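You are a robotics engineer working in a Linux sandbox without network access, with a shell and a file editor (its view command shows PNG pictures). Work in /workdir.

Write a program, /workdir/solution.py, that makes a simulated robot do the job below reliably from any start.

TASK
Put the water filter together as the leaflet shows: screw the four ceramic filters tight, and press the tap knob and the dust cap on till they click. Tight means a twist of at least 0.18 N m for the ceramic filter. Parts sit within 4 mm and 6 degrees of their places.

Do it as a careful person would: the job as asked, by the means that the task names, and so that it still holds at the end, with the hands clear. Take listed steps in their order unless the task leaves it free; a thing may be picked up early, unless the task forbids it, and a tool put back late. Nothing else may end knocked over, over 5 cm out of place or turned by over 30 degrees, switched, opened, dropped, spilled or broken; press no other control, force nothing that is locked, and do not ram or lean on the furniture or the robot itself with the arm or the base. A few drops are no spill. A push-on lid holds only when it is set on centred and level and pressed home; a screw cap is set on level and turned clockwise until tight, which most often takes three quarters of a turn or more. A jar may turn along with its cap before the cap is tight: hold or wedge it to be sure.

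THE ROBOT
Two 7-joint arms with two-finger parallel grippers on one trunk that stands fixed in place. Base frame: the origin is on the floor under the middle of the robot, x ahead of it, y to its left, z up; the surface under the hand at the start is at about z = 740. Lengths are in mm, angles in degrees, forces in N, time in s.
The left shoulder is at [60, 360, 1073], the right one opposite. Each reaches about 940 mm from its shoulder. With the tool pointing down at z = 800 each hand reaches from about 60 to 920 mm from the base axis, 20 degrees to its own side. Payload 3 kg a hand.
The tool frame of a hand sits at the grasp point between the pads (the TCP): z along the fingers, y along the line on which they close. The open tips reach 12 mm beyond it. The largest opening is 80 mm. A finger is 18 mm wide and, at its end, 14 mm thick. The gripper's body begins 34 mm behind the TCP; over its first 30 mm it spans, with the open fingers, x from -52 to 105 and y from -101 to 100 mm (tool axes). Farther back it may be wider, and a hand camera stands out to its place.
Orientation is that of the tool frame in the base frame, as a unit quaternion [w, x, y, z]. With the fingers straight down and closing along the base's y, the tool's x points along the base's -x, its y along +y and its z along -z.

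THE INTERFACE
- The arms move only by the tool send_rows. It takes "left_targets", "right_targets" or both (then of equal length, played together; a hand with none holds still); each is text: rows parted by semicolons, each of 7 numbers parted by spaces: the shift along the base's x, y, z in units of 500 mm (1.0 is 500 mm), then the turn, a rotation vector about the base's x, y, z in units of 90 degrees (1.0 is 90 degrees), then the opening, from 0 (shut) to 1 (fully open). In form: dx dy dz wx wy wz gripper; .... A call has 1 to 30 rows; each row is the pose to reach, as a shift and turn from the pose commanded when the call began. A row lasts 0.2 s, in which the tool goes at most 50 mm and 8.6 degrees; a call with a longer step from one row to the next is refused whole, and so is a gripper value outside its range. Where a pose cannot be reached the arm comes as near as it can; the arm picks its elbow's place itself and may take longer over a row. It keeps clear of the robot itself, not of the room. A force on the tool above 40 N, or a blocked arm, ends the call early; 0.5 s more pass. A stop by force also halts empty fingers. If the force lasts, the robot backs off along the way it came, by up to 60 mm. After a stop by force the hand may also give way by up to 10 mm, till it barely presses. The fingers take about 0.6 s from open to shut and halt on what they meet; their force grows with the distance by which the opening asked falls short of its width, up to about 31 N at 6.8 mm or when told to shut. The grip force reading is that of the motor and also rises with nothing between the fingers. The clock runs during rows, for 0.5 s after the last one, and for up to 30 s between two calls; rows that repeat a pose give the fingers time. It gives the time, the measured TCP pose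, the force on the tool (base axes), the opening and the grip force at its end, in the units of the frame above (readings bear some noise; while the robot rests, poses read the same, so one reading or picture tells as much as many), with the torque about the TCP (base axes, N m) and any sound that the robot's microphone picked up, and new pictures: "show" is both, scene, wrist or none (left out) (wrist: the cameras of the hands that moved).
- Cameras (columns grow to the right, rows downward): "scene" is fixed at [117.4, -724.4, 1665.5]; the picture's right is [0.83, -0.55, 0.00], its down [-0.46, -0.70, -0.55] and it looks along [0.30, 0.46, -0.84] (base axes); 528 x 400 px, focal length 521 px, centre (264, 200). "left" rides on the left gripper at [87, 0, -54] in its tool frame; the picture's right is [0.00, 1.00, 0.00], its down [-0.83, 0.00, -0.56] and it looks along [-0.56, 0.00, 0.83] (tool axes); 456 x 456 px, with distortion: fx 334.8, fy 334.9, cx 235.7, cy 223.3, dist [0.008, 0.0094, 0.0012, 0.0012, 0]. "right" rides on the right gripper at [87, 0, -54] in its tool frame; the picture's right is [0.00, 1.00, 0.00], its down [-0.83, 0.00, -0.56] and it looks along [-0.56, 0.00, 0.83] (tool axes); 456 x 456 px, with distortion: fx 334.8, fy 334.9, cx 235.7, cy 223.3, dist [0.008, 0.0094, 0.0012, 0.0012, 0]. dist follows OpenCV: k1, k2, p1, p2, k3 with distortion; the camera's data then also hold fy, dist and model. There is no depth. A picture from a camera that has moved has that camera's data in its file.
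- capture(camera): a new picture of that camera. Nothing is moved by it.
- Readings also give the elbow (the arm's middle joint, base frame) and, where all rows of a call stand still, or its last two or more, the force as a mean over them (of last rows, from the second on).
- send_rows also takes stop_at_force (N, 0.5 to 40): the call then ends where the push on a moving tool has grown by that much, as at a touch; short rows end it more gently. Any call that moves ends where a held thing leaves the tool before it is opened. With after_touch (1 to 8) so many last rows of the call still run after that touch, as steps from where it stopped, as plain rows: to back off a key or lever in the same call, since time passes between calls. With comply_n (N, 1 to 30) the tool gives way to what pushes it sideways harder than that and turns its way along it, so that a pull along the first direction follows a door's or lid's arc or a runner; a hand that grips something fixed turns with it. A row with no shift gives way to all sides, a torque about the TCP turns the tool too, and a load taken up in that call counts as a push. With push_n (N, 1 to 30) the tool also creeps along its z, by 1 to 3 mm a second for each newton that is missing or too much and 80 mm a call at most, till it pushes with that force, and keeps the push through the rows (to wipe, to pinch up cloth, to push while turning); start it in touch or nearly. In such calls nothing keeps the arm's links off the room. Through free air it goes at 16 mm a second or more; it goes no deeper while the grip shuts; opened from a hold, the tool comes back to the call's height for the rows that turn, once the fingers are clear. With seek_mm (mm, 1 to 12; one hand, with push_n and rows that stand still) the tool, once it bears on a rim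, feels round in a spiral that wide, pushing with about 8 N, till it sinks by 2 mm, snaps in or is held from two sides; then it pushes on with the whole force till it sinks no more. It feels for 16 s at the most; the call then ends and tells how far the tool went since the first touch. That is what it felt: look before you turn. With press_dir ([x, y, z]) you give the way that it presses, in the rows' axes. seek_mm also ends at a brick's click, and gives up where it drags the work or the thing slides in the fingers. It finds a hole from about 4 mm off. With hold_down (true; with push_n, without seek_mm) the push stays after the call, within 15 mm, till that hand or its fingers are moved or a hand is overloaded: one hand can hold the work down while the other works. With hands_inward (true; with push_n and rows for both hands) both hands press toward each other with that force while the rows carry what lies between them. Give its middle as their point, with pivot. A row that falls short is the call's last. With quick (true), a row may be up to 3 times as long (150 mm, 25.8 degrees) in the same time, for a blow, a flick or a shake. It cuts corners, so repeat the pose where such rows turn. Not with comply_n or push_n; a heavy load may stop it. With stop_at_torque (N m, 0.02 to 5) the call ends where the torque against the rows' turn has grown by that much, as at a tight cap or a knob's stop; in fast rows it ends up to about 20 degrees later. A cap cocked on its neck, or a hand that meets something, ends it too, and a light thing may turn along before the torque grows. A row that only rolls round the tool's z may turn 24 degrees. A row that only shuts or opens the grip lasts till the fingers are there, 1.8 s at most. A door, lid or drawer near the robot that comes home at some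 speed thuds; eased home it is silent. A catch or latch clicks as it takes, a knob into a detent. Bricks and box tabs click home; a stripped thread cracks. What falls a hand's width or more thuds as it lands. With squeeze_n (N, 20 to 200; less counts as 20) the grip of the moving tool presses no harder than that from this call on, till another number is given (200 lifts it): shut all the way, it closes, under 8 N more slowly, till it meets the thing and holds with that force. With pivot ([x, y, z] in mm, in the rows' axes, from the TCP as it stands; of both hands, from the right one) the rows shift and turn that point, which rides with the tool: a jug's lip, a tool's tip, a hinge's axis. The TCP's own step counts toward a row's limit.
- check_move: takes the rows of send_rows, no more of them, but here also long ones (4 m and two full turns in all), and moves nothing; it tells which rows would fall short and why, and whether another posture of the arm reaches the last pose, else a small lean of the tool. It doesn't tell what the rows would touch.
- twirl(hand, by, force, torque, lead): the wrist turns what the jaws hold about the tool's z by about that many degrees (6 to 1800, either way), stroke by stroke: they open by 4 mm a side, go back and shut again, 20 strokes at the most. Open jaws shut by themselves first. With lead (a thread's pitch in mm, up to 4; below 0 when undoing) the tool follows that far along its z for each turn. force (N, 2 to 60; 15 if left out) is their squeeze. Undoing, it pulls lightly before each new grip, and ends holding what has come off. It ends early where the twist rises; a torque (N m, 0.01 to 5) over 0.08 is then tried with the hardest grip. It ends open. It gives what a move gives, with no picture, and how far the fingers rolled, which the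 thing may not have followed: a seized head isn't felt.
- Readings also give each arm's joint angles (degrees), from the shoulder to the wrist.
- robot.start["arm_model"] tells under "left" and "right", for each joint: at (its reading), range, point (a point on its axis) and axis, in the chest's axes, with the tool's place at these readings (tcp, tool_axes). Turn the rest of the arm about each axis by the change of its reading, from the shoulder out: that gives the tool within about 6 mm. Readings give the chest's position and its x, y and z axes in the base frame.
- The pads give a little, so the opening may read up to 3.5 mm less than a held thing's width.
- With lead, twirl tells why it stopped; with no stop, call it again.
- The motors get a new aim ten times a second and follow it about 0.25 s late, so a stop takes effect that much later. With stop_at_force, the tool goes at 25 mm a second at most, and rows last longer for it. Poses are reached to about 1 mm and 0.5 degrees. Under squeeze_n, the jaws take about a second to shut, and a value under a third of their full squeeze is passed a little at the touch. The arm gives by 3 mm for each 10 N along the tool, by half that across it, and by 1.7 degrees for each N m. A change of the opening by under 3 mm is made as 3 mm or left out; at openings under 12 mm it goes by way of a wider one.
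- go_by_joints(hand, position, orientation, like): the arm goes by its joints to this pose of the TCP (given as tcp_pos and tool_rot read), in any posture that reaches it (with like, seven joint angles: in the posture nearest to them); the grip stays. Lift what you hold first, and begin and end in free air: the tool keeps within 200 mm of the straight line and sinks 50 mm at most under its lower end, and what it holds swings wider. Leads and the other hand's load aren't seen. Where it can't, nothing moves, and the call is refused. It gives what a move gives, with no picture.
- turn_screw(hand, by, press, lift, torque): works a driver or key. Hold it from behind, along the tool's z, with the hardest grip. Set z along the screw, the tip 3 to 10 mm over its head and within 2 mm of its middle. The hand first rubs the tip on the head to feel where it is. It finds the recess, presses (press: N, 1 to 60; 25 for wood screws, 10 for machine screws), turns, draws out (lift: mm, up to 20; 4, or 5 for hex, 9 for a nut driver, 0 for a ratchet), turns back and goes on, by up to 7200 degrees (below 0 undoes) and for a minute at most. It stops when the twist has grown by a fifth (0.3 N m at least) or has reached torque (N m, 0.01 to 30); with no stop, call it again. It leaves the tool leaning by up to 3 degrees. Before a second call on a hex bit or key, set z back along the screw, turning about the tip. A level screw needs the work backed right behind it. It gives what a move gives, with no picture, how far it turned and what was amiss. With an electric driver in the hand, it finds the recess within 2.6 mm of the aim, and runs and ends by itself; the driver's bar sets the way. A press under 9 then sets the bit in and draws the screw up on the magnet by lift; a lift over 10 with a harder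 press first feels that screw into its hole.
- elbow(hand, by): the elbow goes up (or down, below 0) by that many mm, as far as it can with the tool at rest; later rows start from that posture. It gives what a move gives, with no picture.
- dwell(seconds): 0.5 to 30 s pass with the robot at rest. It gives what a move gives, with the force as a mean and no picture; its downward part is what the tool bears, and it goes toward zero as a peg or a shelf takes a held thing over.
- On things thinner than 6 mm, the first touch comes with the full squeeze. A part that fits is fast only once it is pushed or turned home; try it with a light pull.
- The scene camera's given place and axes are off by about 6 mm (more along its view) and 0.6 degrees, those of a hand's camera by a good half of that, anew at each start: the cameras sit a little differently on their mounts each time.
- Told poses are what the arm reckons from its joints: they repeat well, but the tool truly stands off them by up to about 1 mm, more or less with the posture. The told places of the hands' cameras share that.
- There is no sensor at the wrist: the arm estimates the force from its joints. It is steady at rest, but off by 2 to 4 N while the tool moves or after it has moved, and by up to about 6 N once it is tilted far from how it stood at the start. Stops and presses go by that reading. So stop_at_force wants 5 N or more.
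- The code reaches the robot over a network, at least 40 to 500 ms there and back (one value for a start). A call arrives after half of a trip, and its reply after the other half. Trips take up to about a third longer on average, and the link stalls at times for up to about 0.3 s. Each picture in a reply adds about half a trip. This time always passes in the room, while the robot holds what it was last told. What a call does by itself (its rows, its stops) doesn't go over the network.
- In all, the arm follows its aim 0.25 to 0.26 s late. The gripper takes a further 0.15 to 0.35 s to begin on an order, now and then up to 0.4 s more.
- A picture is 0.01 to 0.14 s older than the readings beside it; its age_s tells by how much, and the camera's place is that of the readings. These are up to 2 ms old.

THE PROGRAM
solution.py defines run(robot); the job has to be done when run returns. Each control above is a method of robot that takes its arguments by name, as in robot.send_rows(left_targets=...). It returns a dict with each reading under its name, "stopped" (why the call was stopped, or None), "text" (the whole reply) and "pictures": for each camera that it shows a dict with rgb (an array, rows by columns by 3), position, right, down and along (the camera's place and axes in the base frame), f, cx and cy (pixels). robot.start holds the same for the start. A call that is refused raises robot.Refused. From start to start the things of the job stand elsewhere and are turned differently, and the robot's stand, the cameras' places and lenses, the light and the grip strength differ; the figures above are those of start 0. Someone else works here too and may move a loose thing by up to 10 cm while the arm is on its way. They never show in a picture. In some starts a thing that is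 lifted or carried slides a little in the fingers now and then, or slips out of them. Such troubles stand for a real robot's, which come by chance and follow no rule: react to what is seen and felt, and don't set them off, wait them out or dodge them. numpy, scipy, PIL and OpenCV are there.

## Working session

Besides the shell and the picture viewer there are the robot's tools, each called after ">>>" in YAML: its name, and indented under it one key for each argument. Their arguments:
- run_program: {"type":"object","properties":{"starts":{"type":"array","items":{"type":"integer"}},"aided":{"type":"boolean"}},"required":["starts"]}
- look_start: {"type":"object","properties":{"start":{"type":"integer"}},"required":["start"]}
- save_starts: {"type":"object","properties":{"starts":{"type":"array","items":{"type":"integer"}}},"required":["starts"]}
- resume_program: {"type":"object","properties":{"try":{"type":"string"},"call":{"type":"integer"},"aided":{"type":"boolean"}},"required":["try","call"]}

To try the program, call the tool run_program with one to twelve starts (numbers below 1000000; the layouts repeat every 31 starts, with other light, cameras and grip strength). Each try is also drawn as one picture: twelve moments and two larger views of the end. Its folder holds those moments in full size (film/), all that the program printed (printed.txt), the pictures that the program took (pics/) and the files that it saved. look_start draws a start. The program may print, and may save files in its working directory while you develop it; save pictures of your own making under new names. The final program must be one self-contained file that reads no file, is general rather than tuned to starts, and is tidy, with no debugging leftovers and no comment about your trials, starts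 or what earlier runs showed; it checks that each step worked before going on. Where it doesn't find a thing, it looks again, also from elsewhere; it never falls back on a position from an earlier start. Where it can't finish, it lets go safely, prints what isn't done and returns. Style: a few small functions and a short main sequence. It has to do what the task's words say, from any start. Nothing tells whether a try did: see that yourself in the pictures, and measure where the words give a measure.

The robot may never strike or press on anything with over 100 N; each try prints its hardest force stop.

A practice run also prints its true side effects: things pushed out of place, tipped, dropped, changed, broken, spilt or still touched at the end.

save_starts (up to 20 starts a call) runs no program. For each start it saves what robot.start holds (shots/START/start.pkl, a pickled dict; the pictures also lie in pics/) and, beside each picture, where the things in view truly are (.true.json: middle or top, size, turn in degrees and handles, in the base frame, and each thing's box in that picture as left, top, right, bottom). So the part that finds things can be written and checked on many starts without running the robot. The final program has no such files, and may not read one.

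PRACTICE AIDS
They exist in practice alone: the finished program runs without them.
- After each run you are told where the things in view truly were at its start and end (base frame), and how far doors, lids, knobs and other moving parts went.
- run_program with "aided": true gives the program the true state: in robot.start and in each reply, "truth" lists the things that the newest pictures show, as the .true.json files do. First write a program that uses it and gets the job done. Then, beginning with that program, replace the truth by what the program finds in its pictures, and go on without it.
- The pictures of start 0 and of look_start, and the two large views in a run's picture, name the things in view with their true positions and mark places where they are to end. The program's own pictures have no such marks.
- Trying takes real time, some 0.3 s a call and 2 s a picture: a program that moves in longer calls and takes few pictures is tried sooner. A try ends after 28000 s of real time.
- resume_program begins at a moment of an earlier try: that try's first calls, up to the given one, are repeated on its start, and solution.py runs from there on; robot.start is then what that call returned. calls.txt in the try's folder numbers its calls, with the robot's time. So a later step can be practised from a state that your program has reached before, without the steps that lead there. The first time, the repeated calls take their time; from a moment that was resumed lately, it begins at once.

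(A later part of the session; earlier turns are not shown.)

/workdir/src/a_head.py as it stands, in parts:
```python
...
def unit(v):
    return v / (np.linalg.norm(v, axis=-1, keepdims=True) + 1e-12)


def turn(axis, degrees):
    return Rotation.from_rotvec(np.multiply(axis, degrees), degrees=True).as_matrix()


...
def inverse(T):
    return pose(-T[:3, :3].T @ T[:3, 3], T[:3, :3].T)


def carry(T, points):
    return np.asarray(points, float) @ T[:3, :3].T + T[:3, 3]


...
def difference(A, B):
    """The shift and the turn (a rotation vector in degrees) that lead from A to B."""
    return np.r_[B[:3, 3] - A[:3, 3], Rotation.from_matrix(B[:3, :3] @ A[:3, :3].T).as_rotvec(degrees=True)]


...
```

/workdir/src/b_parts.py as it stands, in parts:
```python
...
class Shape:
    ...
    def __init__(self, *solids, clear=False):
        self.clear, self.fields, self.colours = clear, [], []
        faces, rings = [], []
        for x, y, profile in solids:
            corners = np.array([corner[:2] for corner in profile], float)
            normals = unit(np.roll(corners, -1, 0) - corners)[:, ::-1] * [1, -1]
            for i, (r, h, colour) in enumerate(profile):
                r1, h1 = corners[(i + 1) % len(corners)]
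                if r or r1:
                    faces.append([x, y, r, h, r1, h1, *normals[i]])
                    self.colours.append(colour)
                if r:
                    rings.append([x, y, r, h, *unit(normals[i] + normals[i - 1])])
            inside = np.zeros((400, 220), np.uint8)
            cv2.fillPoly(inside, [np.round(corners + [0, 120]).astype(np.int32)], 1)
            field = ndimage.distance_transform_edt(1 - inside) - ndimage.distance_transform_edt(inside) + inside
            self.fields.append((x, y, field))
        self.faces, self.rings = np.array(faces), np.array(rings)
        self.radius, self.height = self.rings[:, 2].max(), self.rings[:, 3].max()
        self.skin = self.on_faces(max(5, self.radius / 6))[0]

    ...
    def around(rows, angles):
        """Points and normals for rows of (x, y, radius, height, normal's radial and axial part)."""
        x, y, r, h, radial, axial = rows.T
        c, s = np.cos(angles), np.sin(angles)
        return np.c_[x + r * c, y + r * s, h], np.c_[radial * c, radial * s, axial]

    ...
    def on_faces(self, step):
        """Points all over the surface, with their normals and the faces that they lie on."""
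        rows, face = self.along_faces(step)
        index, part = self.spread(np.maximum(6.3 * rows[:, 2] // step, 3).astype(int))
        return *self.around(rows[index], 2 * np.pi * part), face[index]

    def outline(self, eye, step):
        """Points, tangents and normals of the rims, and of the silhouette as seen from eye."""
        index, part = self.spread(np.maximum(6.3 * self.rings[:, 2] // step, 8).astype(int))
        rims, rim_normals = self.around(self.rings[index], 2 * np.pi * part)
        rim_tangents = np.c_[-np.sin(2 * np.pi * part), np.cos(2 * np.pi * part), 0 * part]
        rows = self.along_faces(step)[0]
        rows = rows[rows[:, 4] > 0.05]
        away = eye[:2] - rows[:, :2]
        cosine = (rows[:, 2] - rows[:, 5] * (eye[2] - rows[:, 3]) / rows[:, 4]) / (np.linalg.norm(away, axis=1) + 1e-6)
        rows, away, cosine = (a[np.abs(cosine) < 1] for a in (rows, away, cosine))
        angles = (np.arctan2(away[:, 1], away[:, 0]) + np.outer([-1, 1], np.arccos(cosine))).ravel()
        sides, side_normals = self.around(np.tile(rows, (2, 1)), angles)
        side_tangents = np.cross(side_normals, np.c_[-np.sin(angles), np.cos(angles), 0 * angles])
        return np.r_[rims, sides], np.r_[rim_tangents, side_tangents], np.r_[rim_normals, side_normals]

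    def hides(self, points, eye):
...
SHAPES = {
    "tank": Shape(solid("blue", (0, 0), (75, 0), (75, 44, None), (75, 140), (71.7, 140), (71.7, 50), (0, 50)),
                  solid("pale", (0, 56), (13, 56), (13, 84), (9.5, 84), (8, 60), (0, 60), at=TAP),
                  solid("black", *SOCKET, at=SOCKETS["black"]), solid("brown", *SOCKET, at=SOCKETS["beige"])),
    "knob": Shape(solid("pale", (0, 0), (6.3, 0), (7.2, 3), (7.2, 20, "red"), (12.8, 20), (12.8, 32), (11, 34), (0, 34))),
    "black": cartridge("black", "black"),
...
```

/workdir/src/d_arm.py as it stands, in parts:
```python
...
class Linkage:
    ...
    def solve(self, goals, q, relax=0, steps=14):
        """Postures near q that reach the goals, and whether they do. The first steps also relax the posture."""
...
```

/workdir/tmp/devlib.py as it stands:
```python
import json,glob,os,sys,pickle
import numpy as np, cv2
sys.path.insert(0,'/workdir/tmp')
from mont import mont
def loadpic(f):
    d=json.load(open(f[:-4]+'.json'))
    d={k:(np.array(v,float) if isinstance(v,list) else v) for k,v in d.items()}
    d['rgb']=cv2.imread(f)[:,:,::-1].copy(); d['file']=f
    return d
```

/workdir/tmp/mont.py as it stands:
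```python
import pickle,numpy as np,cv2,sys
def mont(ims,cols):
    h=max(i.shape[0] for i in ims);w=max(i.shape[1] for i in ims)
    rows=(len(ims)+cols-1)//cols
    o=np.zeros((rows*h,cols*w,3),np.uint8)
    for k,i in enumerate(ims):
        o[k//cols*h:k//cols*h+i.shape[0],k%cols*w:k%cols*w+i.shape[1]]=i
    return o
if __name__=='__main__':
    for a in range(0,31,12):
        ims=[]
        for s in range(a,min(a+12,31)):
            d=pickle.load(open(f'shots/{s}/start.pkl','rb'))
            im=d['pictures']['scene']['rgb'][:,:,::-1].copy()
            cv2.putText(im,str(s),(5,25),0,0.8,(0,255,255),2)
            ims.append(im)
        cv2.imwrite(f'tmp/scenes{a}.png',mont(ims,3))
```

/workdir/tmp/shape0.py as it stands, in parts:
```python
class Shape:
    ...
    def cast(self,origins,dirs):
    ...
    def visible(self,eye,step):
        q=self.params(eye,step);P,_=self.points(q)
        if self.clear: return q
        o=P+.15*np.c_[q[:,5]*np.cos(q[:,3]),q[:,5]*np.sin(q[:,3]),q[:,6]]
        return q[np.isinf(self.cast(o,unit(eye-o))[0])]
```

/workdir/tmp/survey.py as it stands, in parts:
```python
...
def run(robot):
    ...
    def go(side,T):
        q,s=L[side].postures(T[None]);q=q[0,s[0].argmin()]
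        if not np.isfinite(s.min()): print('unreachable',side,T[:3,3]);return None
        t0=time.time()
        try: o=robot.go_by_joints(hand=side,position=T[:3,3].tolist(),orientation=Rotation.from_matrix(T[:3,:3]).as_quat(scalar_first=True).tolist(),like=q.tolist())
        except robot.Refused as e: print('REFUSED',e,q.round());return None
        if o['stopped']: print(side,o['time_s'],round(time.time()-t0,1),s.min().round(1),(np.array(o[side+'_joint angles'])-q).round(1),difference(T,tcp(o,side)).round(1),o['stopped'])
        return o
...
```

>>> run_program:
  starts: [35,37,33,40,46,54]
  aided: true

```text
start 35: the program ran to its end; ended at 50 s after 39 calls; force stops 0; side effects: none; picture: runs/007_start35/film.png
truly, at the start (base frame, mm): steel filter tank middle [472.0, 20.0, 819.0], turned -90.0 degrees; black cartridge middle [512.0, -505.0, 760.0], turned -180.0 degrees; beige cartridge middle [273.0, -323.0, 789.0], turned 63.0 degrees; blue filter plate middle [602.0, 252.0, 769.0], turned 129.0 degrees; red rubber washer middle [480.0, -177.0, 753.0], turned 16.0 degrees; red rubber washer middle [282.0, -513.0, 744.0], turned 69.0 degrees; red rubber washer middle [412.0, -413.0, 753.0], turned -44.0 degrees; clear upper tank middle [433.0, 502.0, 796.0], turned -107.0 degrees; blue filter lid middle [342.0, 310.0, 762.0], turned -90.0 degrees; white filler cup middle [252.0, 179.0, 762.0], turned -2.0 degrees; yellow felt plug middle [276.0, 426.0, 766.0], turned -57.0 degrees; red tap knob middle [573.0, -140.0, 762.0], turned 56.0 degrees; ceramic filter middle [511.0, -101.0, 768.0], turned 8.0 degrees; ceramic filter middle [418.0, -229.0, 768.0], turned 30.0 degrees; ceramic filter middle [579.0, -352.0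, 768.0], turned -5.0 degrees; black dust cap middle [507.0, -244.0, 759.0], turned -96.0 degrees
truly, at the end (base frame, mm): steel filter tank middle [472.0, 20.0, 819.0], turned -90.0 degrees; black cartridge middle [512.0, -505.0, 760.0], turned -180.0 degrees; beige cartridge middle [273.0, -323.0, 789.0], turned 63.0 degrees; blue filter plate middle [602.0, 252.0, 769.0], turned 129.0 degrees; red rubber washer middle [480.0, -177.0, 753.0], turned 16.0 degrees; red rubber washer middle [282.0, -513.0, 744.0], turned 69.0 degrees; red rubber washer middle [369.0, -100.0, 753.0], turned 1.0 degrees; red rubber washer middle [412.0, -413.0, 753.0], turned -44.0 degrees; clear upper tank middle [433.0, 502.0, 796.0], turned -107.0 degrees; blue filter lid middle [342.0, 310.0, 762.0], turned -90.0 degrees; white filler cup middle [252.0, 179.0, 762.0], turned -2.0 degrees; yellow felt plug middle [276.0, 426.0, 766.0], turned -57.0 degrees; red tap knob middle [573.0, -140.0, 762.0], turned 56.0 degrees; ceramic filter middle [511.0, -101.0, 768.0], turned 8.0 degrees; ceramic filter middle [253.0, -116.0, 767.0], turned 11.0 degrees; ceramic filter middle [418.0, -229.0, 768.0], turned 30.0 degrees

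start 37: the program ran to its end; ended at 47 s after 39 calls; force stops 0; side effects: none; picture: runs/007_start37/film.png
truly, at the start (base frame, mm): steel filter tank middle [473.0, 70.0, 819.0], turned -90.0 degrees; black cartridge middle [300.0, -110.0, 789.0], turned 93.0 degrees; beige cartridge middle [381.0, -451.0, 760.0], turned -178.0 degrees; blue filter plate middle [518.0, 260.0, 769.0], turned -90.0 degrees; red rubber washer middle [421.0, -134.0, 753.0], turned 87.0 degrees; red rubber washer middle [474.0, -480.0, 744.0], turned -81.0 degrees; red rubber washer middle [257.0, -289.0, 753.0], turned 134.0 degrees; red rubber washer middle [289.0, -207.0, 753.0], turned -33.0 degrees; clear upper tank middle [581.0, 471.0, 797.0], turned 117.0 degrees; blue filter lid middle [342.0, 360.0, 762.0], turned -90.0 degrees; white filler cup middle [307.0, 166.0, 762.0], turned -76.0 degrees; yellow felt plug middle [345.0, 481.0, 766.0], turned 37.0 degrees; red tap knob middle [530.0, -350.0, 762.0], turned 48.0 degrees; ceramic filter middle [413.0, -49.0, 767.0], turned -75.0 degrees; ceramic filter middle [577.0, -251.0, 767.0], turned -170.0 degrees; ceramic filter middle [495.0, -267.0, 767.0], turned -116.0 degrees
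truly, at the end (base frame, mm): steel filter tank middle [473.0, 70.0, 819.0], turned -90.0 degrees; black cartridge middle [300.0, -110.0, 789.0], turned 93.0 degrees; beige cartridge middle [381.0, -451.0, 760.0], turned -178.0 degrees; blue filter plate middle [518.0, 260.0, 769.0], turned -90.0 degrees; red rubber washer middle [421.0, -134.0, 753.0], turned 87.0 degrees; red rubber washer middle [474.0, -480.0, 744.0], turned -81.0 degrees; red rubber washer middle [257.0, -289.0, 753.0], turned 134.0 degrees; red rubber washer middle [289.0, -207.0, 753.0], turned -33.0 degrees; clear upper tank middle [581.0, 471.0, 797.0], turned 117.0 degrees; blue filter lid middle [342.0, 360.0, 762.0], turned -90.0 degrees; white filler cup middle [307.0, 166.0, 762.0], turned -76.0 degrees; yellow felt plug middle [345.0, 481.0, 766.0], turned 37.0 degrees; red tap knob middle [530.0, -350.0, 762.0], turned 48.0 degrees; ceramic filter middle [413.0, -49.0, 767.0], turned -75.0 degrees; ceramic filter middle [577.0, -251.0, 767.0], turned -170.0 degrees; ceramic filter middle [495.0, -267.0, 767.0], turned -116.0 degrees

start 33: the program ran to its end; ended at 47 s after 39 calls; force stops 0; side effects: none; picture: runs/007_start33/film.png
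truly, at the start (base frame, mm): steel filter tank middle [573.0, -10.0, 819.0], turned -90.0 degrees; black cartridge middle [380.0, -38.0, 789.0], turned 170.0 degrees; beige cartridge middle [583.0, -503.0, 780.0], turned 129.0 degrees; blue filter plate middle [654.0, 164.0, 769.0], turned -2.0 degrees; red rubber washer middle [694.0, -453.0, 753.0], turned -177.0 degrees; red rubber washer middle [377.0, -468.0, 753.0], turned 160.0 degrees; red rubber washer middle [526.0, -351.0, 753.0], turned -77.0 degrees; clear upper tank middle [675.0, 423.0, 796.0], turned -54.0 degrees; blue filter lid middle [443.0, 201.0, 762.0], turned 93.0 degrees; white filler cup middle [482.0, 458.0, 760.0], turned 30.0 degrees; yellow felt plug middle [394.0, 492.0, 757.0], turned 109.0 degrees; red tap knob middle [562.0, -401.0, 762.0], turned 72.0 degrees; ceramic filter middle [377.0, -323.0, 768.0], turned 77.0 degrees; ceramic filter middle [468.0, -147.0, 768.0], turned -157.0 degrees; ceramic filter middle [619.0, -350.0, 768.0], turned -166.0 degrees; ceramic filter middle [468.0, -460.0, 767.0], turned -121.0 degrees
truly, at the end (base frame, mm): steel filter tank middle [573.0, -10.0, 819.0], turned -90.0 degrees; black cartridge middle [380.0, -38.0, 789.0], turned 170.0 degrees; beige cartridge middle [583.0, -503.0, 780.0], turned 129.0 degrees; blue filter plate middle [654.0, 164.0, 769.0], turned -2.0 degrees; red rubber washer middle [694.0, -453.0, 753.0], turned -177.0 degrees; red rubber washer middle [377.0, -468.0, 753.0], turned 160.0 degrees; red rubber washer middle [526.0, -351.0, 753.0], turned -77.0 degrees; clear upper tank middle [675.0, 423.0, 796.0], turned -54.0 degrees; blue filter lid middle [443.0, 201.0, 762.0], turned 93.0 degrees;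 white filler cup middle [482.0, 458.0, 760.0], turned 30.0 degrees; yellow felt plug middle [394.0, 492.0, 757.0], turned 109.0 degrees; red tap knob middle [562.0, -401.0, 762.0], turned 72.0 degrees; ceramic filter middle [377.0, -323.0, 768.0], turned 77.0 degrees; ceramic filter middle [468.0, -147.0, 768.0], turned -157.0 degrees; ceramic filter middle [619.0, -350.0, 768.0], turned -166.0 degrees; ceramic filter middle [468.0, -460.0, 767.0], turned -121.0 degrees

start 40: the program ran to its end; ended at 48 s after 39 calls; force stops 0; side effects: none; picture: runs/007_start40/film.png
truly, at the start (base frame, mm): steel filter tank middle [518.0, 75.0, 819.0], turned -89.0 degrees; black cartridge middle [436.0, -483.0, 780.0], turned -38.0 degrees; beige cartridge middle [569.0, -254.0, 789.0], turned 141.0 degrees; blue filter plate middle [596.0, 263.0, 769.0], turned -100.0 degrees; red rubber washer middle [309.0, -154.0, 753.0], turned 45.0 degrees; red rubber washer middle [404.0, -80.0, 753.0], turned 61.0 degrees; red rubber washer middle [516.0, -136.0, 753.0], turned -16.0 degrees; red rubber washer middle [456.0, -120.0, 753.0], turned -71.0 degrees; clear upper tank middle [604.0, 505.0, 797.0], turned -149.0 degrees; blue filter lid middle [384.0, 364.0, 762.0], turned -89.0 degrees; yellow felt plug middle [394.0, 571.0, 757.0], turned 179.0 degrees; red tap knob middle [306.0, -247.0, 762.0], turned 63.0 degrees; ceramic filter middle [460.0, -298.0, 768.0], turned 176.0 degrees; ceramic filter middle [395.0, -254.0, 768.0], turned 91.0 degrees; ceramic filter middle [344.0, -65.0, 768.0], turned -15.0 degrees; ceramic filter middle [557.0, -332.0, 768.0], turned 155.0 degrees
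truly, at the end (base frame, mm): steel filter tank middle [518.0, 75.0, 819.0], turned -89.0 degrees; black cartridge middle [436.0, -483.0, 780.0], turned -38.0 degrees; beige cartridge middle [569.0, -254.0, 789.0], turned 141.0 degrees; blue filter plate middle [596.0, 263.0, 769.0], turned -100.0 degrees; red rubber washer middle [309.0, -154.0, 753.0], turned 45.0 degrees; red rubber washer middle [404.0, -80.0, 753.0], turned 61.0 degrees; red rubber washer middle [516.0, -136.0, 753.0], turned -16.0 degrees; red rubber washer middle [456.0, -120.0, 753.0], turned -71.0 degrees; clear upper tank middle [604.0, 505.0, 797.0], turned -149.0 degrees; blue filter lid middle [384.0, 364.0, 762.0], turned -89.0 degrees; yellow felt plug middle [394.0, 571.0, 757.0], turned 179.0 degrees; red tap knob middle [306.0, -247.0, 762.0], turned 63.0 degrees; ceramic filter middle [460.0, -298.0, 768.0], turned 176.0 degrees; ceramic filter middle [395.0, -254.0, 768.0], turned 91.0 degrees; ceramic filter middle [344.0, -65.0, 768.0], turned -15.0 degrees; ceramic filter middle [557.0, -332.0, 768.0], turned 155.0 degrees

start 46: the program ran to its end; ended at 65 s after 39 calls; force stops 0; side effects: none; picture: runs/007_start46/film.png
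truly, at the start (base frame, mm): steel filter tank middle [522.0, 70.0, 819.0], turned -90.0 degrees; black cartridge middle [500.0, -112.0, 789.0], turned 57.0 degrees; beige cartridge middle [537.0, -450.0, 780.0], turned 176.0 degrees; blue filter plate middle [568.0, 260.0, 769.0], turned -90.0 degrees; red rubber washer middle [296.0, 88.0, 751.0], turned 123.0 degrees; red rubber washer middle [646.0, -253.0, 753.0], turned 8.0 degrees; red rubber washer middle [430.0, -457.0, 744.0], turned 172.0 degrees; red rubber washer middle [354.0, -159.0, 753.0], turned 148.0 degrees; clear upper tank middle [621.0, 458.0, 798.0], turned -134.0 degrees; blue filter lid middle [392.0, 360.0, 762.0], turned -90.0 degrees; white filler cup middle [333.0, -25.0, 762.0], turned -108.0 degrees; red tap knob middle [578.0, -282.0, 762.0], turned 69.0 degrees; ceramic filter middle [423.0, -44.0, 768.0], turned -108.0 degrees; ceramic filter middle [530.0, -411.0, 759.0], turned 89.0 degrees; ceramic filter middle [589.0, -343.0, 768.0], turned -17.0 degrees; ceramic filter middle [332.0, -340.0, 768.0], turned 80.0 degrees
truly, at the end (base frame, mm): steel filter tank middle [522.0, 70.0, 819.0], turned -90.0 degrees; black cartridge middle [500.0, -112.0, 789.0], turned 57.0 degrees; beige cartridge middle [537.0, -450.0, 780.0], turned 176.0 degrees; blue filter plate middle [568.0, 260.0, 769.0], turned -90.0 degrees; red rubber washer middle [646.0, -253.0, 753.0], turned 8.0 degrees; red rubber washer middle [430.0, -457.0, 744.0], turned 172.0 degrees; clear upper tank middle [621.0, 458.0, 798.0], turned -134.0 degrees; blue filter lid middle [392.0, 360.0, 762.0], turned -90.0 degrees; yellow felt plug middle [400.0, 526.0, 766.0], turned 58.0 degrees; red tap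 knob middle [578.0, -282.0, 762.0], turned 69.0 degrees; ceramic filter middle [423.0, -44.0, 768.0], turned -108.0 degrees; ceramic filter middle [530.0, -411.0, 759.0], turned 89.0 degrees; ceramic filter middle [589.0, -343.0, 768.0], turned -17.0 degrees; ceramic filter middle [332.0, -340.0, 768.0], turned 80.0 degrees; black dust cap middle [515.0, -269.0, 759.0], turned -108.0 degrees

start 54: the program ran to its end; ended at 55 s after 39 calls; force stops 0; side effects: none; picture: runs/007_start54/film.png
truly, at the start (base frame, mm): steel filter tank middle [573.0, -30.0, 819.0], turned -90.0 degrees; black cartridge middle [546.0, 95.0, 789.0], turned -144.0 degrees; beige cartridge middle [639.0, -584.0, 780.0], turned -136.0 degrees; blue filter plate middle [733.0, 183.0, 767.0], turned -86.0 degrees; red rubber washer middle [524.0, -158.0, 753.0], turned -157.0 degrees; red rubber washer middle [395.0, -94.0, 753.0], turned 104.0 degrees; red rubber washer middle [348.0, -245.0, 752.0], turned 176.0 degrees; red rubber washer middle [394.0, -361.0, 753.0], turned 121.0 degrees; clear upper tank middle [585.0, 455.0, 796.0], turned 17.0 degrees; blue filter lid middle [442.0, 260.0, 762.0], turned -90.0 degrees; white filler cup middle [417.0, 74.0, 762.0], turned 179.0 degrees; yellow felt plug middle [575.0, 241.0, 766.0], turned 27.0 degrees; red tap knob middle [344.0, -88.0, 755.0], turned 161.0 degrees; ceramic filter middle [382.0, -185.0, 767.0], turned -46.0 degrees; ceramic filter middle [551.0, -290.0, 767.0], turned -107.0 degrees; ceramic filter middle [680.0, -489.0, 767.0], turned 38.0 degrees
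truly, at the end (base frame, mm): steel filter tank middle [573.0, -30.0, 819.0], turned -90.0 degrees; black cartridge middle [546.0, 95.0, 789.0], turned -144.0 degrees; beige cartridge middle [639.0, -584.0, 780.0], turned -136.0 degrees; blue filter plate middle [733.0, 183.0, 767.0], turned -86.0 degrees; red rubber washer middle [524.0, -158.0, 753.0], turned -157.0 degrees; red rubber washer middle [395.0, -94.0, 753.0], turned 104.0 degrees; red rubber washer middle [348.0, -245.0, 752.0], turned 176.0 degrees; red rubber washer middle [394.0, -361.0, 753.0], turned 121.0 degrees; clear upper tank middle [585.0, 455.0, 796.0], turned 17.0 degrees; blue filter lid middle [442.0, 260.0, 762.0], turned -90.0 degrees; white filler cup middle [417.0, 74.0, 762.0], turned 179.0 degrees; yellow felt plug middle [575.0, 241.0, 766.0], turned 27.0 degrees; red tap knob middle [344.0, -88.0, 755.0], turned 161.0 degrees; ceramic filter middle [382.0, -185.0, 767.0], turned -46.0 degrees; ceramic filter middle [551.0, -290.0, 767.0], turned -107.0 degrees; ceramic filter middle [680.0, -489.0, 767.0], turned 38.0 degrees
```

```bash
cd /workdir; python3 - <<'E'
s=open('src/b_parts.py').read()
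s=s.replace("rings.append([x, y, r, h, *unit(normals[i] + normals[i - 1])])","rings.append([x, y, r, h, *normals[i], *normals[i - 1]])")
s=s.replace('''        """Points, tangents and normals of the rims, and of the silhouette as seen from eye."""
''','''        """Points, tangents, normals and weights of the rims and of the silhouette as seen from eye."""
''')
s=s.replace('''        rims, rim_normals = self.around(self.rings[index], 2 * np.pi * part)
''','''        rims, after = self.around(self.rings[index, :6], 2 * np.pi * part)
        before = self.around(self.rings[index][:, [0, 1, 2, 3, 6, 7]], 2 * np.pi * part)[1]
        crease = (before * (eye - rims)).sum(1) * (after * (eye - rims)).sum(1) > 0
''')
s=s.replace('''        return np.r_[rims, sides], np.r_[rim_tangents, side_tangents], np.r_[rim_normals, side_normals]
''','''        return (np.r_[rims, sides], np.r_[rim_tangents, side_tangents], np.r_[unit(before + after), side_normals],
                np.r_[np.where(crease, 0.35, 1), np.ones(len(sides))])
''')
s=s.replace("self.skin = self.on_faces(max(5, self.radius / 6))[0]","self.skin, self.normals, face = self.on_faces(max(4, self.radius / 8))\n        self.colours = np.array(self.colours)[face]")
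s+='''

class Part:
    def __init__(self, kind, T):
        self.kind, self.shape, self.T = kind, SHAPES[kind], T

    @property
    def axis(self):
        return self.T[:3, 2]

    @property
    def middle(self):
        return carry(self.T, [0, 0, self.shape.height / 2])

    def hides(self, points, eye):
        back = inverse(self.T)
        return self.shape.hides(carry(back, points), carry(back, eye))

    def distance(self, points):
        return self.shape.distance(carry(inverse(self.T), points))
'''
open('src/b_parts.py','w').write(s)
E
cat > src/c_vision.py <<'E'

# ---------------------------------------------------------------- seeing

def box_corners(xs, ys, zs):
    return np.array(list(itertools.product(xs, ys, zs)), float)


def camera_pose(picture):
    axes = np.transpose([picture["right"], picture["down"], picture["along"]])
    return pose(picture["position"], Rotation.from_matrix(axes).as_matrix())


class Camera:
    """What has been learnt about a hand's camera: the error of its mount and its colour cast."""

    def __init__(self):
        self.error, self.cast = np.zeros(6), np.zeros(2)


class View:
    """A picture from a hand's camera, freed of distortion."""

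    def __init__(self, picture, camera, tool, opening):
        self.camera, self.told, self.tool = camera, camera_pose(picture), tool
        self.focal = np.array([picture["f"], picture.get("fy", picture["f"])])
        self.centre = np.array([picture["cx"], picture["cy"]])
        lens = np.array([[self.focal[0], 0, self.centre[0]], [0, self.focal[1], self.centre[1]], [0, 0, 1]])
        self.size = picture["rgb"].shape[1::-1]
        maps = cv2.initUndistortRectifyMap(lens, np.array(picture.get("dist", [0] * 5), float), None, lens, self.size, cv2.CV_32F)
        sharp = cv2.remap(picture["rgb"].astype(np.float32), *maps, cv2.INTER_CUBIC, borderMode=cv2.BORDER_REPLICATE)
        self.image = cv2.GaussianBlur(np.maximum(sharp, 0), (0, 0), 0.6)
        self.free = np.zeros(self.size[::-1], np.uint8)
        self.free[4:-4, 4:-4] = 1
        for side in (-1, 1):
            tip = box_corners((-11, 11), side * (opening / 2 + np.array([-3, 16])), (-11, 14))
            root = box_corners((-12, 12), side * (opening / 2 + np.array([5, 29])), (-40, -22))
            corners = self.project(carry(tool, np.r_[tip, root]))
            cv2.fillConvexPoly(self.free, cv2.convexHull(corners.round().astype(np.int32)), 0)

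    @property
    def pose(self):
        return self.told @ pose(self.camera.error[:3], turn(self.camera.error[3:], 1))

    @property
    def eye(self):
        return self.pose[:3, 3]

    def project(self, points):
        local = carry(inverse(self.pose), points)
        return local[..., :2] / np.maximum(local[..., 2:], 1) * self.focal + self.centre

    def rays(self, pixels):
        return unit(np.c_[(pixels - self.centre) / self.focal, np.ones(len(pixels))]) @ self.pose[:3, :3].T

    def read(self, layer, pixels):
        column, row = np.moveaxis(np.clip(pixels + 0.5, 0, np.subtract(self.size, 1)).astype(int), -1, 0)
        return layer[row, column]

    def sees(self, points, things):
        seen = self.read(self.free, self.project(points)) > 0
        for thing in things:
            seen[seen] = ~thing.hides(points[seen], self.eye)
        return seen

    def edges(self, part, others, window):
        """For the part's visible outline: its points, their directions across it in the picture, the
        offsets to the nearest clear edge along these, the points' weights and those edges' strength."""
        step = np.clip(np.linalg.norm(part.middle - self.eye) / 100, 1.2, 4) * (1.5 if part.shape.radius > 50 else 1)
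        points, tangents, normals, weights = part.shape.outline(carry(inverse(part.T), self.eye), step)
        seen = self.sees(carry(part.T, points + 0.15 * normals), [part, *others])
        points, ahead = carry(part.T, points[seen]), carry(part.T, (points + 0.1 * tangents)[seen])
        pixels = self.project(points)
        along = unit(self.project(ahead) - pixels)
        across = along[:, ::-1] * [1, -1]
        if not len(points):
            return points, across, *np.zeros((3, 0))
        offsets = np.arange(-window - 1, window + 1.1, 0.5)
        lines = [np.float32(pixels[:, None] + side * along[:, None] + offsets[:, None] * across[:, None]) for side in (-1.3, 0, 1.3)]
        profile = sum(cv2.remap(self.image, line, None, cv2.INTER_CUBIC) for line in lines) / 3
        slope = np.linalg.norm(profile[:, 2:] - profile[:, :-2], axis=2)
        left, middle, right = slope[:, :-2], slope[:, 1:-1], slope[:, 2:]
        contrast = middle / (profile[:, 2:-2].mean(2) + 40)
        strength = np.clip(contrast / 0.08 - 0.25, 0, 1) * (middle >= np.maximum(left, right))
        best = np.arange(len(points)), ((strength + np.minimum(contrast, 0.4) * (strength > 0)) * np.exp(-(offsets[2:-2] / window) ** 2)).argmax(1)
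        fraction = 0.25 * (left[best] - right[best]) / np.minimum(left[best] - 2 * middle[best] + right[best], -1e-6)
        return points, across, offsets[2:-2][best[1]] + np.clip(fraction, -0.5, 0.5), weights[seen], strength[best]


def fit(items, views, others=(), windows=(8, 5, 3, 2, 1.5), calibrate=False):
    """Moves parts till their outlines lie on the pictures' edges. An item is (part, frame, slack): slack
    tells how far the part is expected to shift along and turn about that frame's axes. With calibrate,
    the mount error of the views' camera is found as well."""
    parts, starts, camera = [item[0] for item in items], [item[0].T for item in items], views[0].camera
    slack = np.concatenate([item[2] for item in items] + [[3, 3, 3, 0.4, 0.4, 0.4]])
    state = np.r_[np.zeros(6 * len(items)), camera.error * calibrate]
    for window in windows:
        rows, offsets, weights = [], [], []
        for (index, (part, frame, _)), view in itertools.product(enumerate(items), views):
            points, across, offset, weight, strength = view.edges(part, [p for p in (*parts, *others) if p is not part], window)
            local, pull = carry(inverse(view.pose), points), across * view.focal
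            pull = np.c_[pull, -(pull * local[:, :2]).sum(1) / local[:, 2]] / local[:, 2:]
            lever = carry(inverse(frame), points) - state[6 * index:6 * index + 3]
            in_frame = pull @ view.pose[:3, :3].T @ frame[:3, :3]
            row = np.zeros((len(points), len(state)))
            row[:, 6 * index:6 * index + 6] = np.c_[in_frame, np.radians(np.cross(lever, in_frame))]
            row[:, -6:] = -np.c_[pull, np.radians(np.cross(local, pull))] * calibrate
            rows.append(row), offsets.append(offset), weights.append(weight * strength)
        J, offset, weight = np.concatenate(rows), np.concatenate(offsets), np.concatenate(weights)
        change = np.zeros(len(state))
        for width in (1, 0.6, 0.4, 0.3, 0.3):
            trust = 0.6 * weight / max(1, window / 3) ** 2 / (1 + ((J @ change - offset) / (width * window)) ** 2) ** 2
            change = np.linalg.solve(J.T * trust @ J + np.diag(slack ** -2.0), J.T @ (trust * offset) - state / slack ** 2)
        state += change
        for (part, frame, _), start, twist in zip(items, starts, state.reshape(-1, 6)):
            part.T = frame @ pose(twist[:3], turn(twist[3:], 1)) @ inverse(frame) @ start
        if calibrate:
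            camera.error = state[-6:].copy()
E
cat > tmp/vlib.py <<'E'
import sys;sys.path.insert(0,'/workdir/tmp')
from devlib import *
for _f in ('a_head','b_parts','c_vision','d_arm'): exec(compile(open(f'/workdir/src/{_f}.py').read(),f'/workdir/src/{_f}.py','exec'))
NAMES={'steel filter tank':'tank','black cartridge':'black','beige cartridge':'beige','blue filter plate':'plate','red rubber washer':'washer','white filler cup':'cup','yellow felt plug':'plug','red tap knob':'knob','ceramic filter':'filter','black dust cap':'cap','clear upper tank':'clear','blue filter lid':'lid'}
NOM=pose([87,0,-53],np.array([[0,1,0],[-.827,0,-.562],[-.562,0,.827]]).T)
def truthpart(t):
    k=NAMES[t['name']];R=turn(Z,t['yaw'])@turn(X,t['tilt'] if t['tilt']>60 else 0);c=np.array(t['centre'])
    if k=='tank': R=turn(Z,t['yaw']-90);c=c-17.5*R@X
    p=Part(k,pose(c-R@Z*SHAPES[k].height/2,R));p.tilt=t['tilt'];return p
def loadsurvey(f):
    S=pickle.load(open(f,'rb'));cams={'left':Camera(),'right':Camera()};V=[]
    for s in S['shots']:
        v=View(s['pic'],cams[s['side']],camera_pose(s['pic'])@inverse(NOM),80);v.side=s['side'];v.tag=s['tag'];V.append(v)
    P=[]
    for t in S['truth'][::-1]:
        p=truthpart(t)
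        if not any(q.kind==p.kind and np.linalg.norm(q.middle-p.middle)<10 for q in P): P.append(p)
    return V,P,cams
SURVEYS=sorted(glob.glob('/workdir/runs/*/survey.pkl'))
def draw(v,parts,others=(),crop=None,size=300,col=(255,0,255)):
    im=np.clip(v.image[:,:,::-1],0,255).astype(np.uint8);pts=[v.project(v.edges(p,[o for o in (*parts,*others) if o is not p],2)[0]) for p in parts]
    lo=np.zeros(2);s=size/456
    if crop is not None:
        u=v.project(carry(crop.T,crop.shape.skin));sz=(u.max(0)-u.min(0)).max()*1.4;lo=(u.max(0)+u.min(0))/2-sz/2;s=size/sz
    im=cv2.warpAffine(im,np.array([[s,0,-s*lo[0]],[0,s,-s*lo[1]]]),(size,size),flags=cv2.INTER_CUBIC)
    for u in (np.concatenate(pts) if pts else []): cv2.circle(im,tuple(((u-lo)*s*16).astype(int)),9,col,-1,cv2.LINE_AA,4)
    return im[::-1,::-1].copy()
E
cat > tmp/t1.py <<'E'
from vlib import *
import time,collections
stats=collections.defaultdict(list)
for f in SURVEYS:
    V,P,cams=loadsurvey(f);T0=[p.middle for p in P];t0=time.time()
    tank=[p for p in P if p.kind=='tank'][0];T=tank.T
    for side in cams:
        tank.T=T
        vs=[v for v in V if v.side==side and v.tag=='tank']
        fit([(tank,pose(tank.T[:3,3]),[4,4,.5,.15,.15,3])],vs,windows=(10,8,6,4,3,2,2,1.5),calibrate=True)
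        print(f[14:25],side,cams[side].error.round(2),difference(T,tank.T).round(1),round(time.time()-t0,1))
    out=[]
    for p,m in zip(P,T0):
        if p is tank: continue
        vs=sorted([v for v in V if v.tag=='survey' and v.sees(p.middle[None],[tank])[0]],key=lambda v:np.linalg.norm(v.eye-p.middle))[:4]
        fit([(p,pose(p.middle),[3,3,3]+[20 if 0<p.tilt<60 else 3]*3)],vs,[q for q in P if q is not p],windows=(5,3,3,2,1.5))
        out.append(f'{p.kind}{len(vs)} {(p.middle-m).round(1)}')
    print('; '.join(out))
    pickle.dump(([(p.kind,p.T) for p in P],{s:c.error for s,c in cams.items()}),open(f[:-4]+'_fit.pkl','wb'))
E
python3 tmp/t1.py
```

```text
006_start30 left [ 2.59 -0.54 -3.71 -0.15  0.17  0.  ] [ 0.4  0.1 -0.1  0.   0.   0.8] 0.2
006_start30 right [-0.37  1.24 -7.63 -0.43  0.2   0.11] [-0.4 -1.2 -0.2  0.  -0.   0.2] 0.4
filter4 [ 0.4 -1.1 -0.3]; filter2 [1.7 0.5 3.6]; filter3 [ 0.6 -1.3 -0.7]; filter4 [ 0.4 -1.  -0.1]; knob3 [ 0.9  1.3 -0.1]; plug4 [-1.5  0.2 -0.9]; cup4 [-0.6  0.8 -0. ]; lid4 [-0.   0.5 -0.7]; clear2 [-0.6  1.2  0.5]; washer2 [-0.5 -2.  -0. ]; washer4 [ 0.3 -1.6  0.2]; washer4 [0.5 0.1 0.2]; washer4 [-0.  -1.1 -0.3]; plate4 [-0.2  2.3 -1.7]; beige4 [-0.6 -0.1  1.2]; black4 [-0.1 -0.8  0.8]
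007_start33 left [-1.1  -1.05  7.24 -0.09  0.17  0.12] [ 0.2  1.3  0.2  0.  -0.1  0.1] 0.2
007_start33 right [ 0.1   0.7   7.14 -0.03  0.14  0.06] [ 1.1 -0.3  0.2 -0.1 -0.1 -0. ] 0.4
washer3 [ 1.7  0.3 -0.2]; filter4 [ 1.9  0.3 -0.4]; filter3 [ 1.8 -0.6 -0.2]; filter4 [ 1.6 -0.6 -0.5]; filter2 [ 1.8 -0.2 -0.2]; knob4 [ 0.9  0.4 -0.6]; plug2 [0.2 1.4 0.7]; cup4 [ 0.3  4.  -0.4]; lid4 [0.4 1.2 0.4]; clear3 [ 0.2  1.  -0.3]; washer4 [ 1.3  0.2 -0.1]; washer2 [ 1.   0.4 -0.2]; washer3 [1.3 0.4 0.3]; plate4 [ 0.6  1.6 -1.1]; beige2 [ 1.5 -0.8  0.4]; black2 [ 0.7  0.2 -1.7]
007_start35 left [-0.93 -0.28  3.7   0.09 -0.1  -0.01] [-0.3 -0.6  0.1 -0.   0.   0. ] 0.2
007_start35 right [-0.12  0.42  5.17 -0.16 -0.17 -0.09] [ 0.8  0.7  0.1  0.   0.  -0.2] 0.4
filter3 [0.3 0.4 1.5]; washer3 [-0.4  0.3  1. ]; cap4 [-0.1  0.6 -0.4]; filter4 [ 0.5  0.2 -0.3]; filter2 [-0.3  0.3 -0.9]; filter4 [ 0.3 -0.   0.1]; knob4 [-1.1  1.7  0.5]; plug2 [-0.4 -0.7  1.3]; cup2 [-0.4 -0.3  1.1]; lid2 [-0.6 -0.6  0.7]; clear1 [-0.6 -0.7 -0. ]; washer2 [0.1 0.5 0.5]; washer2 [-0.   0.2 -0.2]; washer4 [ 0.1  0.6 -0.2]; plate4 [-0.6 -0.6 -0.3]; beige2 [0.3 1.1 1.1]; black3 [ 0.2  1.  -1.6]
007_start37 left [-0.38  0.1  -2.88 -0.    0.04  0.03] [-0.3 -0.4 -0.1  0.  -0.  -0.2] 0.2
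007_start37 right [ 0.06  2.51 -7.01 -0.34  0.03  0.01] [-0.8  0.5 -0.2  0.   0.  -0.3] 0.4
filter4 [-0.4  0.2 -1. ]; filter4 [-0.3 -0.2 -1.7]; filter3 [ 0.7 -2.4  4.5]; knob4 [-0.7 -0.7 -1. ]; plug2 [-1.4  0.8  6.4]; cup3 [1.9 1.  1.2]; lid2 [-0.9 -0.2  7.8]; clear2 [-0.6 -0.6  5.8]; washer3 [-0.8  1.5 -1. ]; washer3 [-1.3  1.6 -1.3]; washer4 [-0.9  1.7 -0.6]; washer3 [-0.3  0.5 -0.8]; plate4 [-0.4 -0.3  4.6]; beige2 [ 0.2 -0.   0.3]; black3 [-0.   1.4  0.2]
007_start40 left [-1.44 -2.42  3.65 -0.3   0.08  0.07] [ 1.2  0.8  0.1  0.  -0.  -0.4] 0.2
007_start40 right [-1.24 -0.81 -1.41 -0.04 -0.1  -0.02] [ 0.5 -0.7 -0.  -0.  -0.1 -0.2] 0.4
cup2 [1.2 0.3 0.8]; filter4 [ 0.3 -1.4 -0.6]; filter3 [ 0.3 -0.3 -2.4]; filter3 [ 0.6 -1.6 -0.8]; filter4 [ 0.8 -1.3 -0.9]; knob3 [-2.8 -0.9 -0.3]; plug1 [ 0.1  0.6 -0.3]; lid2 [ 0.9 -0.   0.6]; clear2 [ 0.8 -0.  -0.2]; washer4 [ 0.9 -1.3 -0.6]; washer4 [ 1.2 -0.8 -0.8]; washer3 [ 0.3 -0.8 -1. ]; washer3 [-0.1 -1.  -1.7]; plate4 [ 0.2  0.3 -0.3]; beige4 [ 0.4 -1.1  1.2]; black2 [ 0.9 -1.3 -0.4]
007_start46 left [ 1.98  3.05 -5.    0.09  0.24  0.05] [-0.4  1.6 -0.2 -0.   0.   0.4] 0.2
007_start46 right [ 0.7  -0.59 -0.51 -0.    0.06  0.01] [ 1.4 -0.6 -0.  -0.  -0.1  0.1] 0.4
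plug2 [-2.3  0.1  2.6]; filter2 [ 0.5 -1.  -0.5]; filter4 [ 0.6 -0.7 -0.4]; filter4 [ 0.8 -1.1 -1. ]; filter3 [ 0.8 -1.2  0.3]; knob4 [ 0.3 -0.9 -0.3]; cup3 [ 0.4 -0.8  0.5]; lid2 [-1.9 -0.4  5. ]; clear3 [-2.2 -0.1  4.5]; washer3 [ 0.7 -0.8 -0.1]; washer2 [ 0.5 -0.2 -0. ]; washer4 [ 0.9 -0.4 -0.2]; washer3 [-0.4 -0.8  0.3]; plate4 [-2.  -0.   2.7]; beige4 [ 0.3 -0.1  0.3]; black4 [ 0.7 -0.8  0.9]
007_start54 left [-0.82 -1.42 -1.42 -0.09  0.24  0.13] [-0.  -0.  -0.   0.  -0.   0.3] 0.2
007_start54 right [ 0.09 -0.41 -3.01 -0.06  0.06  0.03] [-0.8  1.5 -0.1  0.  -0.   0.4] 0.4
filter3 [1.1 1.5 0.1]; filter4 [0.3 1.7 0.9]; filter3 [1.2 1.2 0.6]; knob3 [0.2 0.  0.7]; plug4 [-0.   0.1  0.7]; cup3 [0.8 0.2 0.5]; lid3 [0.1 0.1 0.5]; clear3 [-0.1  0.1 -0.2]; washer2 [ 0.6  1.  -0. ]; washer3 [-0.7  0.5  0.2]; washer3 [-0.   1.   0.7]; washer4 [ 0.1  1.7 -0.4]; plate4 [-0.1  0.8  0.5]; beige2 [1.7 2.1 0.2]; black4 [-0.1  0.4  1.6]
```

```bash
cd /workdir; cat >> src/c_vision.py <<'E'


def edge_score(part, views, others=()):
    """The share of the part's visible outline that lies on edges, and how much of it is visible."""
    found = [view.edges(part, others, 1.5)[2:] for view in views]
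    offset, weight, strength = (np.concatenate(column) for column in zip(*found))
    return (weight * strength * np.exp(-offset ** 2)).sum() / (weight.sum() + 5)


def calibrate(tank, views):
    """Finds the mount error of a camera from its views of the tank, starting from several guesses."""
    camera, start, results = views[0].camera, tank.T, []
    for depth in (-12, -8, -4, 0, 4, 8, 12):
        camera.error, tank.T = np.array([0, 0, depth, 0, 0, 0.0]), start
        for windows, free in (((12, 8, 5), False), ((5, 4, 3, 2, 2, 1.5), True)):
            fit([(tank, pose(tank.T[:3, 3]), [5, 5, 0.3, 0.1, 0.1, 5])], views, windows=windows, calibrate=free)
        results.append((edge_score(tank, views), camera.error, tank.T))
    score, camera.error, tank.T = max(results, key=lambda result: result[0])
    return score
E
sed -i 's/\[\[3, 3, 3, 0.4, 0.4, 0.4\]\]/[[3, 3, 8, 0.4, 0.4, 0.4]]/' src/c_vision.py
python3 - <<'E'
s=open('/workdir/tmp/t1.py').read()
s=s.replace("fit([(tank,pose(tank.T[:3,3]),[4,4,.5,.15,.15,3])],vs,windows=(10,8,6,4,3,2,2,1.5),calibrate=True)","sc=calibrate(tank,vs)").replace("round(time.time()-t0,1))","round(time.time()-t0,1),round(sc,2))")
s=s.replace("out.append(f'{p.kind}{len(vs)} {(p.middle-m).round(1)}')","""out.append(f'{p.kind} {np.linalg.norm(p.middle-m):.1f} {edge_score(p,vs,[q for q in P if q is not p]):.2f}')
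        for v in vs:
            pts=carry(p.T,p.shape.skin+.3*p.shape.normals);face=((v.eye-pts)*(p.shape.normals@p.T[:3,:3].T)).sum(1)/np.linalg.norm(v.eye-pts,axis=1)>.4
            ok=v.sees(pts,P)&face;c=v.read(v.image,v.project(pts))
            for n in set(p.shape.colours): stats[p.kind+':'+str(n),f[14:25]].append(c[ok&(p.shape.colours==n)])
    for v in V:
        g=np.c_[np.random.uniform(tank.T[0,3]-200,tank.T[0,3]+150,300),np.random.uniform(-650,600,300),np.full(300,745)];c=v.read(v.image,v.project(g))[v.sees(g,P)]
        gr=c[:,1]>1.08*c[:,0];stats['mat',f[14:25]].append(c[gr]);stats['table',f[14:25]].append(c[~gr])""")
s+='''
for n in sorted({k[0] for k in stats}):
    c=np.concatenate([np.concatenate(v) for k,v in stats.items() if k[0]==n]);l=np.log(c+8)
    med=np.array([np.median(np.log(np.concatenate(v)+8)@[[1,0],[-1,-1],[0,1]],0) for k,v in stats.items() if k[0]==n])
    print(n.ljust(14),'r/g',np.percentile(l[:,0]-l[:,1],[5,50,95]).round(2),'b/g',np.percentile(l[:,2]-l[:,1],[5,50,95]).round(2),'L',np.percentile(c.mean(1),[5,50,95]).round(),med.std(0).round(3))
'''
open('/workdir/tmp/t1.py','w').write(s)
E
python3 tmp/t1.py
```

```text
006_start30 left [ 2.54 -0.63 -3.44 -0.14  0.18 -0.01] [ 0.3  0.2 -0.4  0.   0.   0.8] 1.6 0.69
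006_start30 right [-0.36  1.04 -7.09 -0.41  0.19  0.1 ] [-0.4 -1.2 -0.8 -0.  -0.   0.3] 2.8 0.68
filter 1.4 0.58; filter 3.8 0.29; filter 1.9 0.66; filter 1.3 0.68; knob 1.3 0.40; plug 2.1 0.55; cup 2.3 0.61; lid 1.2 0.47; clear 1.5 0.47; washer 2.2 0.82; washer 1.6 0.70; washer 0.5 0.79; washer 1.4 0.79; plate 3.1 0.55; beige 1.0 0.54; black 1.2 0.56
007_start33 left [-1.05 -0.87  7.13 -0.07  0.16  0.11] [ 0.1  1.4  0.4  0.1 -0.   0.2] 1.8 0.7
007_start33 right [ 0.11  0.27  8.15 -0.02  0.14  0.06] [ 1.1 -0.3 -0.9 -0.1 -0.1 -0. ] 3.4 0.7
washer 1.7 0.79; filter 2.2 0.70; filter 2.2 0.72; filter 2.1 0.67; filter 1.8 0.66; knob 1.9 0.72; plug 1.6 0.80; cup 4.0 0.53; lid 1.2 0.78; clear 1.0 0.68; washer 1.6 0.84; washer 1.3 0.82; washer 1.3 0.79; plate 2.0 0.70; beige 1.5 0.63; black 1.9 0.78
007_start35 left [-1.04 -0.35  3.82  0.08 -0.07  0.01] [-0.2 -0.5 -0.   0.  -0.   0. ] 1.1 0.7
007_start35 right [-0.05 -0.09  5.64 -0.24 -0.19 -0.09] [ 1.   0.7 -0.3  0.1 -0.  -0.2] 2.4 0.73
filter 1.0 0.56; washer 0.8 0.70; cap 1.1 0.77; filter 1.0 0.72; filter 1.3 0.73; filter 0.8 0.62; knob 1.9 0.34; plug 1.4 0.71; cup 1.1 0.87; lid 1.0 0.84; clear 0.9 0.65; washer 0.5 0.81; washer 0.8 0.85; washer 1.0 0.78; plate 0.9 0.72; beige 1.2 0.70; black 2.3 0.34
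007_start37 left [-0.59  0.21  7.34 -0.01  0.11  0.07] [-0.2 -0.3 -1.4  0.1 -0.  -0.1] 1.2 0.71
007_start37 right [ 0.11  2.51 -6.97 -0.34  0.02  0.01] [-0.8  0.4 -0.3 -0.   0.  -0.3] 2.4 0.69
filter 1.1 0.53; filter 1.8 0.47; filter 1.2 0.64; knob 1.4 0.30; plug 0.8 0.70; cup 3.5 0.69; lid 2.0 0.85; clear 1.1 0.80; washer 2.0 0.82; washer 2.4 0.69; washer 1.9 0.60; washer 1.0 0.82; plate 4.2 0.78; beige 0.5 0.37; black 1.3 0.57
007_start40 left [-1.43 -2.8   4.23 -0.33  0.08  0.08] [ 1.3  0.8 -0.5 -0.  -0.  -0.4] 1.6 0.7
007_start40 right [-1.19 -0.82 -1.31 -0.03 -0.11 -0.02] [ 0.5 -0.7 -0.1 -0.1 -0.1 -0.2] 3.1 0.72
cup 1.2 0.81; filter 1.6 0.68; filter 2.8 0.75; filter 1.9 0.74; filter 1.9 0.73; knob 3.0 0.35; plug 0.6 0.73; lid 0.8 0.87; clear 1.1 0.77; washer 1.8 0.82; washer 1.7 0.75; washer 1.3 0.81; washer 2.4 0.78; plate 1.0 0.73; beige 1.6 0.68; black 1.6 0.78
007_start46 left [ 3.2   1.1   0.77 -0.24  0.24 -0.01] [ 0.1  1.9 -0.3 -0.  -0.   0.4] 1.3 0.59
007_start46 right [ 0.75 -0.67 -0.44 -0.02  0.04  0.  ] [ 1.5 -0.6 -0.1 -0.  -0.1  0.1] 2.4 0.71
plug 1.9 0.75; filter 1.3 0.67; filter 1.1 0.72; filter 1.7 0.58; filter 3.4 0.58; knob 1.1 0.68; cup 3.4 0.68; lid 1.6 0.86; clear 1.8 0.64; washer 1.1 0.65; washer 0.6 0.84; washer 1.1 0.82; washer 1.4 0.48; plate 3.7 0.73; beige 0.4 0.63; black 1.0 0.54
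007_start54 left [-0.74 -2.08 -1.   -0.21  0.22  0.12] [ 0.  -0.2 -0.4 -0.  -0.   0.3] 1.2 0.73
007_start54 right [ 0.13 -0.44 -3.28 -0.09  0.04  0.01] [-0.7  1.5  0.2  0.  -0.1  0.4] 2.3 0.71
filter 2.1 0.66; filter 2.1 0.57; filter 1.8 0.60; knob 1.6 0.25; plug 0.4 0.66; cup 1.0 0.66; lid 0.3 0.72; clear 0.6 0.61; washer 1.2 0.71; washer 0.8 0.50; washer 1.2 0.70; washer 1.7 0.69; plate 0.9 0.65; beige 2.9 0.63; black 1.2 0.66
beige:brown    r/g [-0.02  0.11  0.18] b/g [-0.37 -0.24 -0.13] L [ 31.  80. 134.] [0.036 0.026]
black:black    r/g [-0.23 -0.03  0.05] b/g [-0.19 -0.03  0.04] L [17. 30. 75.] [0.052 0.044]
cap:black      r/g [-0.2  -0.04 -0.02] b/g [-0.09  0.03  0.06] L [22. 39. 67.] [0. 0.]
clear:tint     r/g [-0.34 -0.22 -0.12] b/g [-0.03  0.02  0.08] L [ 67. 112. 142.] [0.034 0.033]
cup:pale       r/g [-0.04  0.    0.06] b/g [-0.1  -0.06  0.02] L [ 64. 123. 229.] [0.027 0.031]
filter:pale    r/g [-0.05  0.01  0.07] b/g [-0.16 -0.09 -0.01] L [ 84. 146. 196.] [0.03  0.026]
knob:pale      r/g [-0.07  0.11  1.06] b/g [-0.17 -0.06  0.  ] L [ 50.  99. 174.] [0.358 0.034]
knob:red       r/g [-0.24  0.04  1.1 ] b/g [-0.19 -0.09  0.  ] L [ 33.  69. 186.] [0.417 0.038]
lid:blue       r/g [-0.44 -0.31 -0.2 ] b/g [0.2  0.28 0.37] L [ 69.  96. 125.] [0.029 0.034]
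mat            r/g [-0.28 -0.22 -0.15] b/g [-0.21 -0.16 -0.08] L [ 57.  92. 121.] [0.025 0.026]
plate:blue     r/g [-0.59 -0.31 -0.18] b/g [0.19 0.28 0.4 ] L [ 47.  96. 121.] [0.024 0.033]
plate:pale     r/g [-0.11 -0.02  0.04] b/g [-0.06 -0.    0.13] L [101. 175. 240.] [0.019 0.026]
plug:yellow    r/g [0.03 0.13 0.2 ] b/g [-1.01 -0.85 -0.39] L [ 51.  97. 144.] [0.026 0.065]
table          r/g [-0.03  0.02  0.07] b/g [-0.14 -0.1  -0.03] L [ 76. 130. 182.] [0.027 0.025]
washer:red     r/g [0.48 0.8  0.93] b/g [-0.34 -0.23 -0.17] L [ 37.  78. 107.] [0.03  0.032]
```

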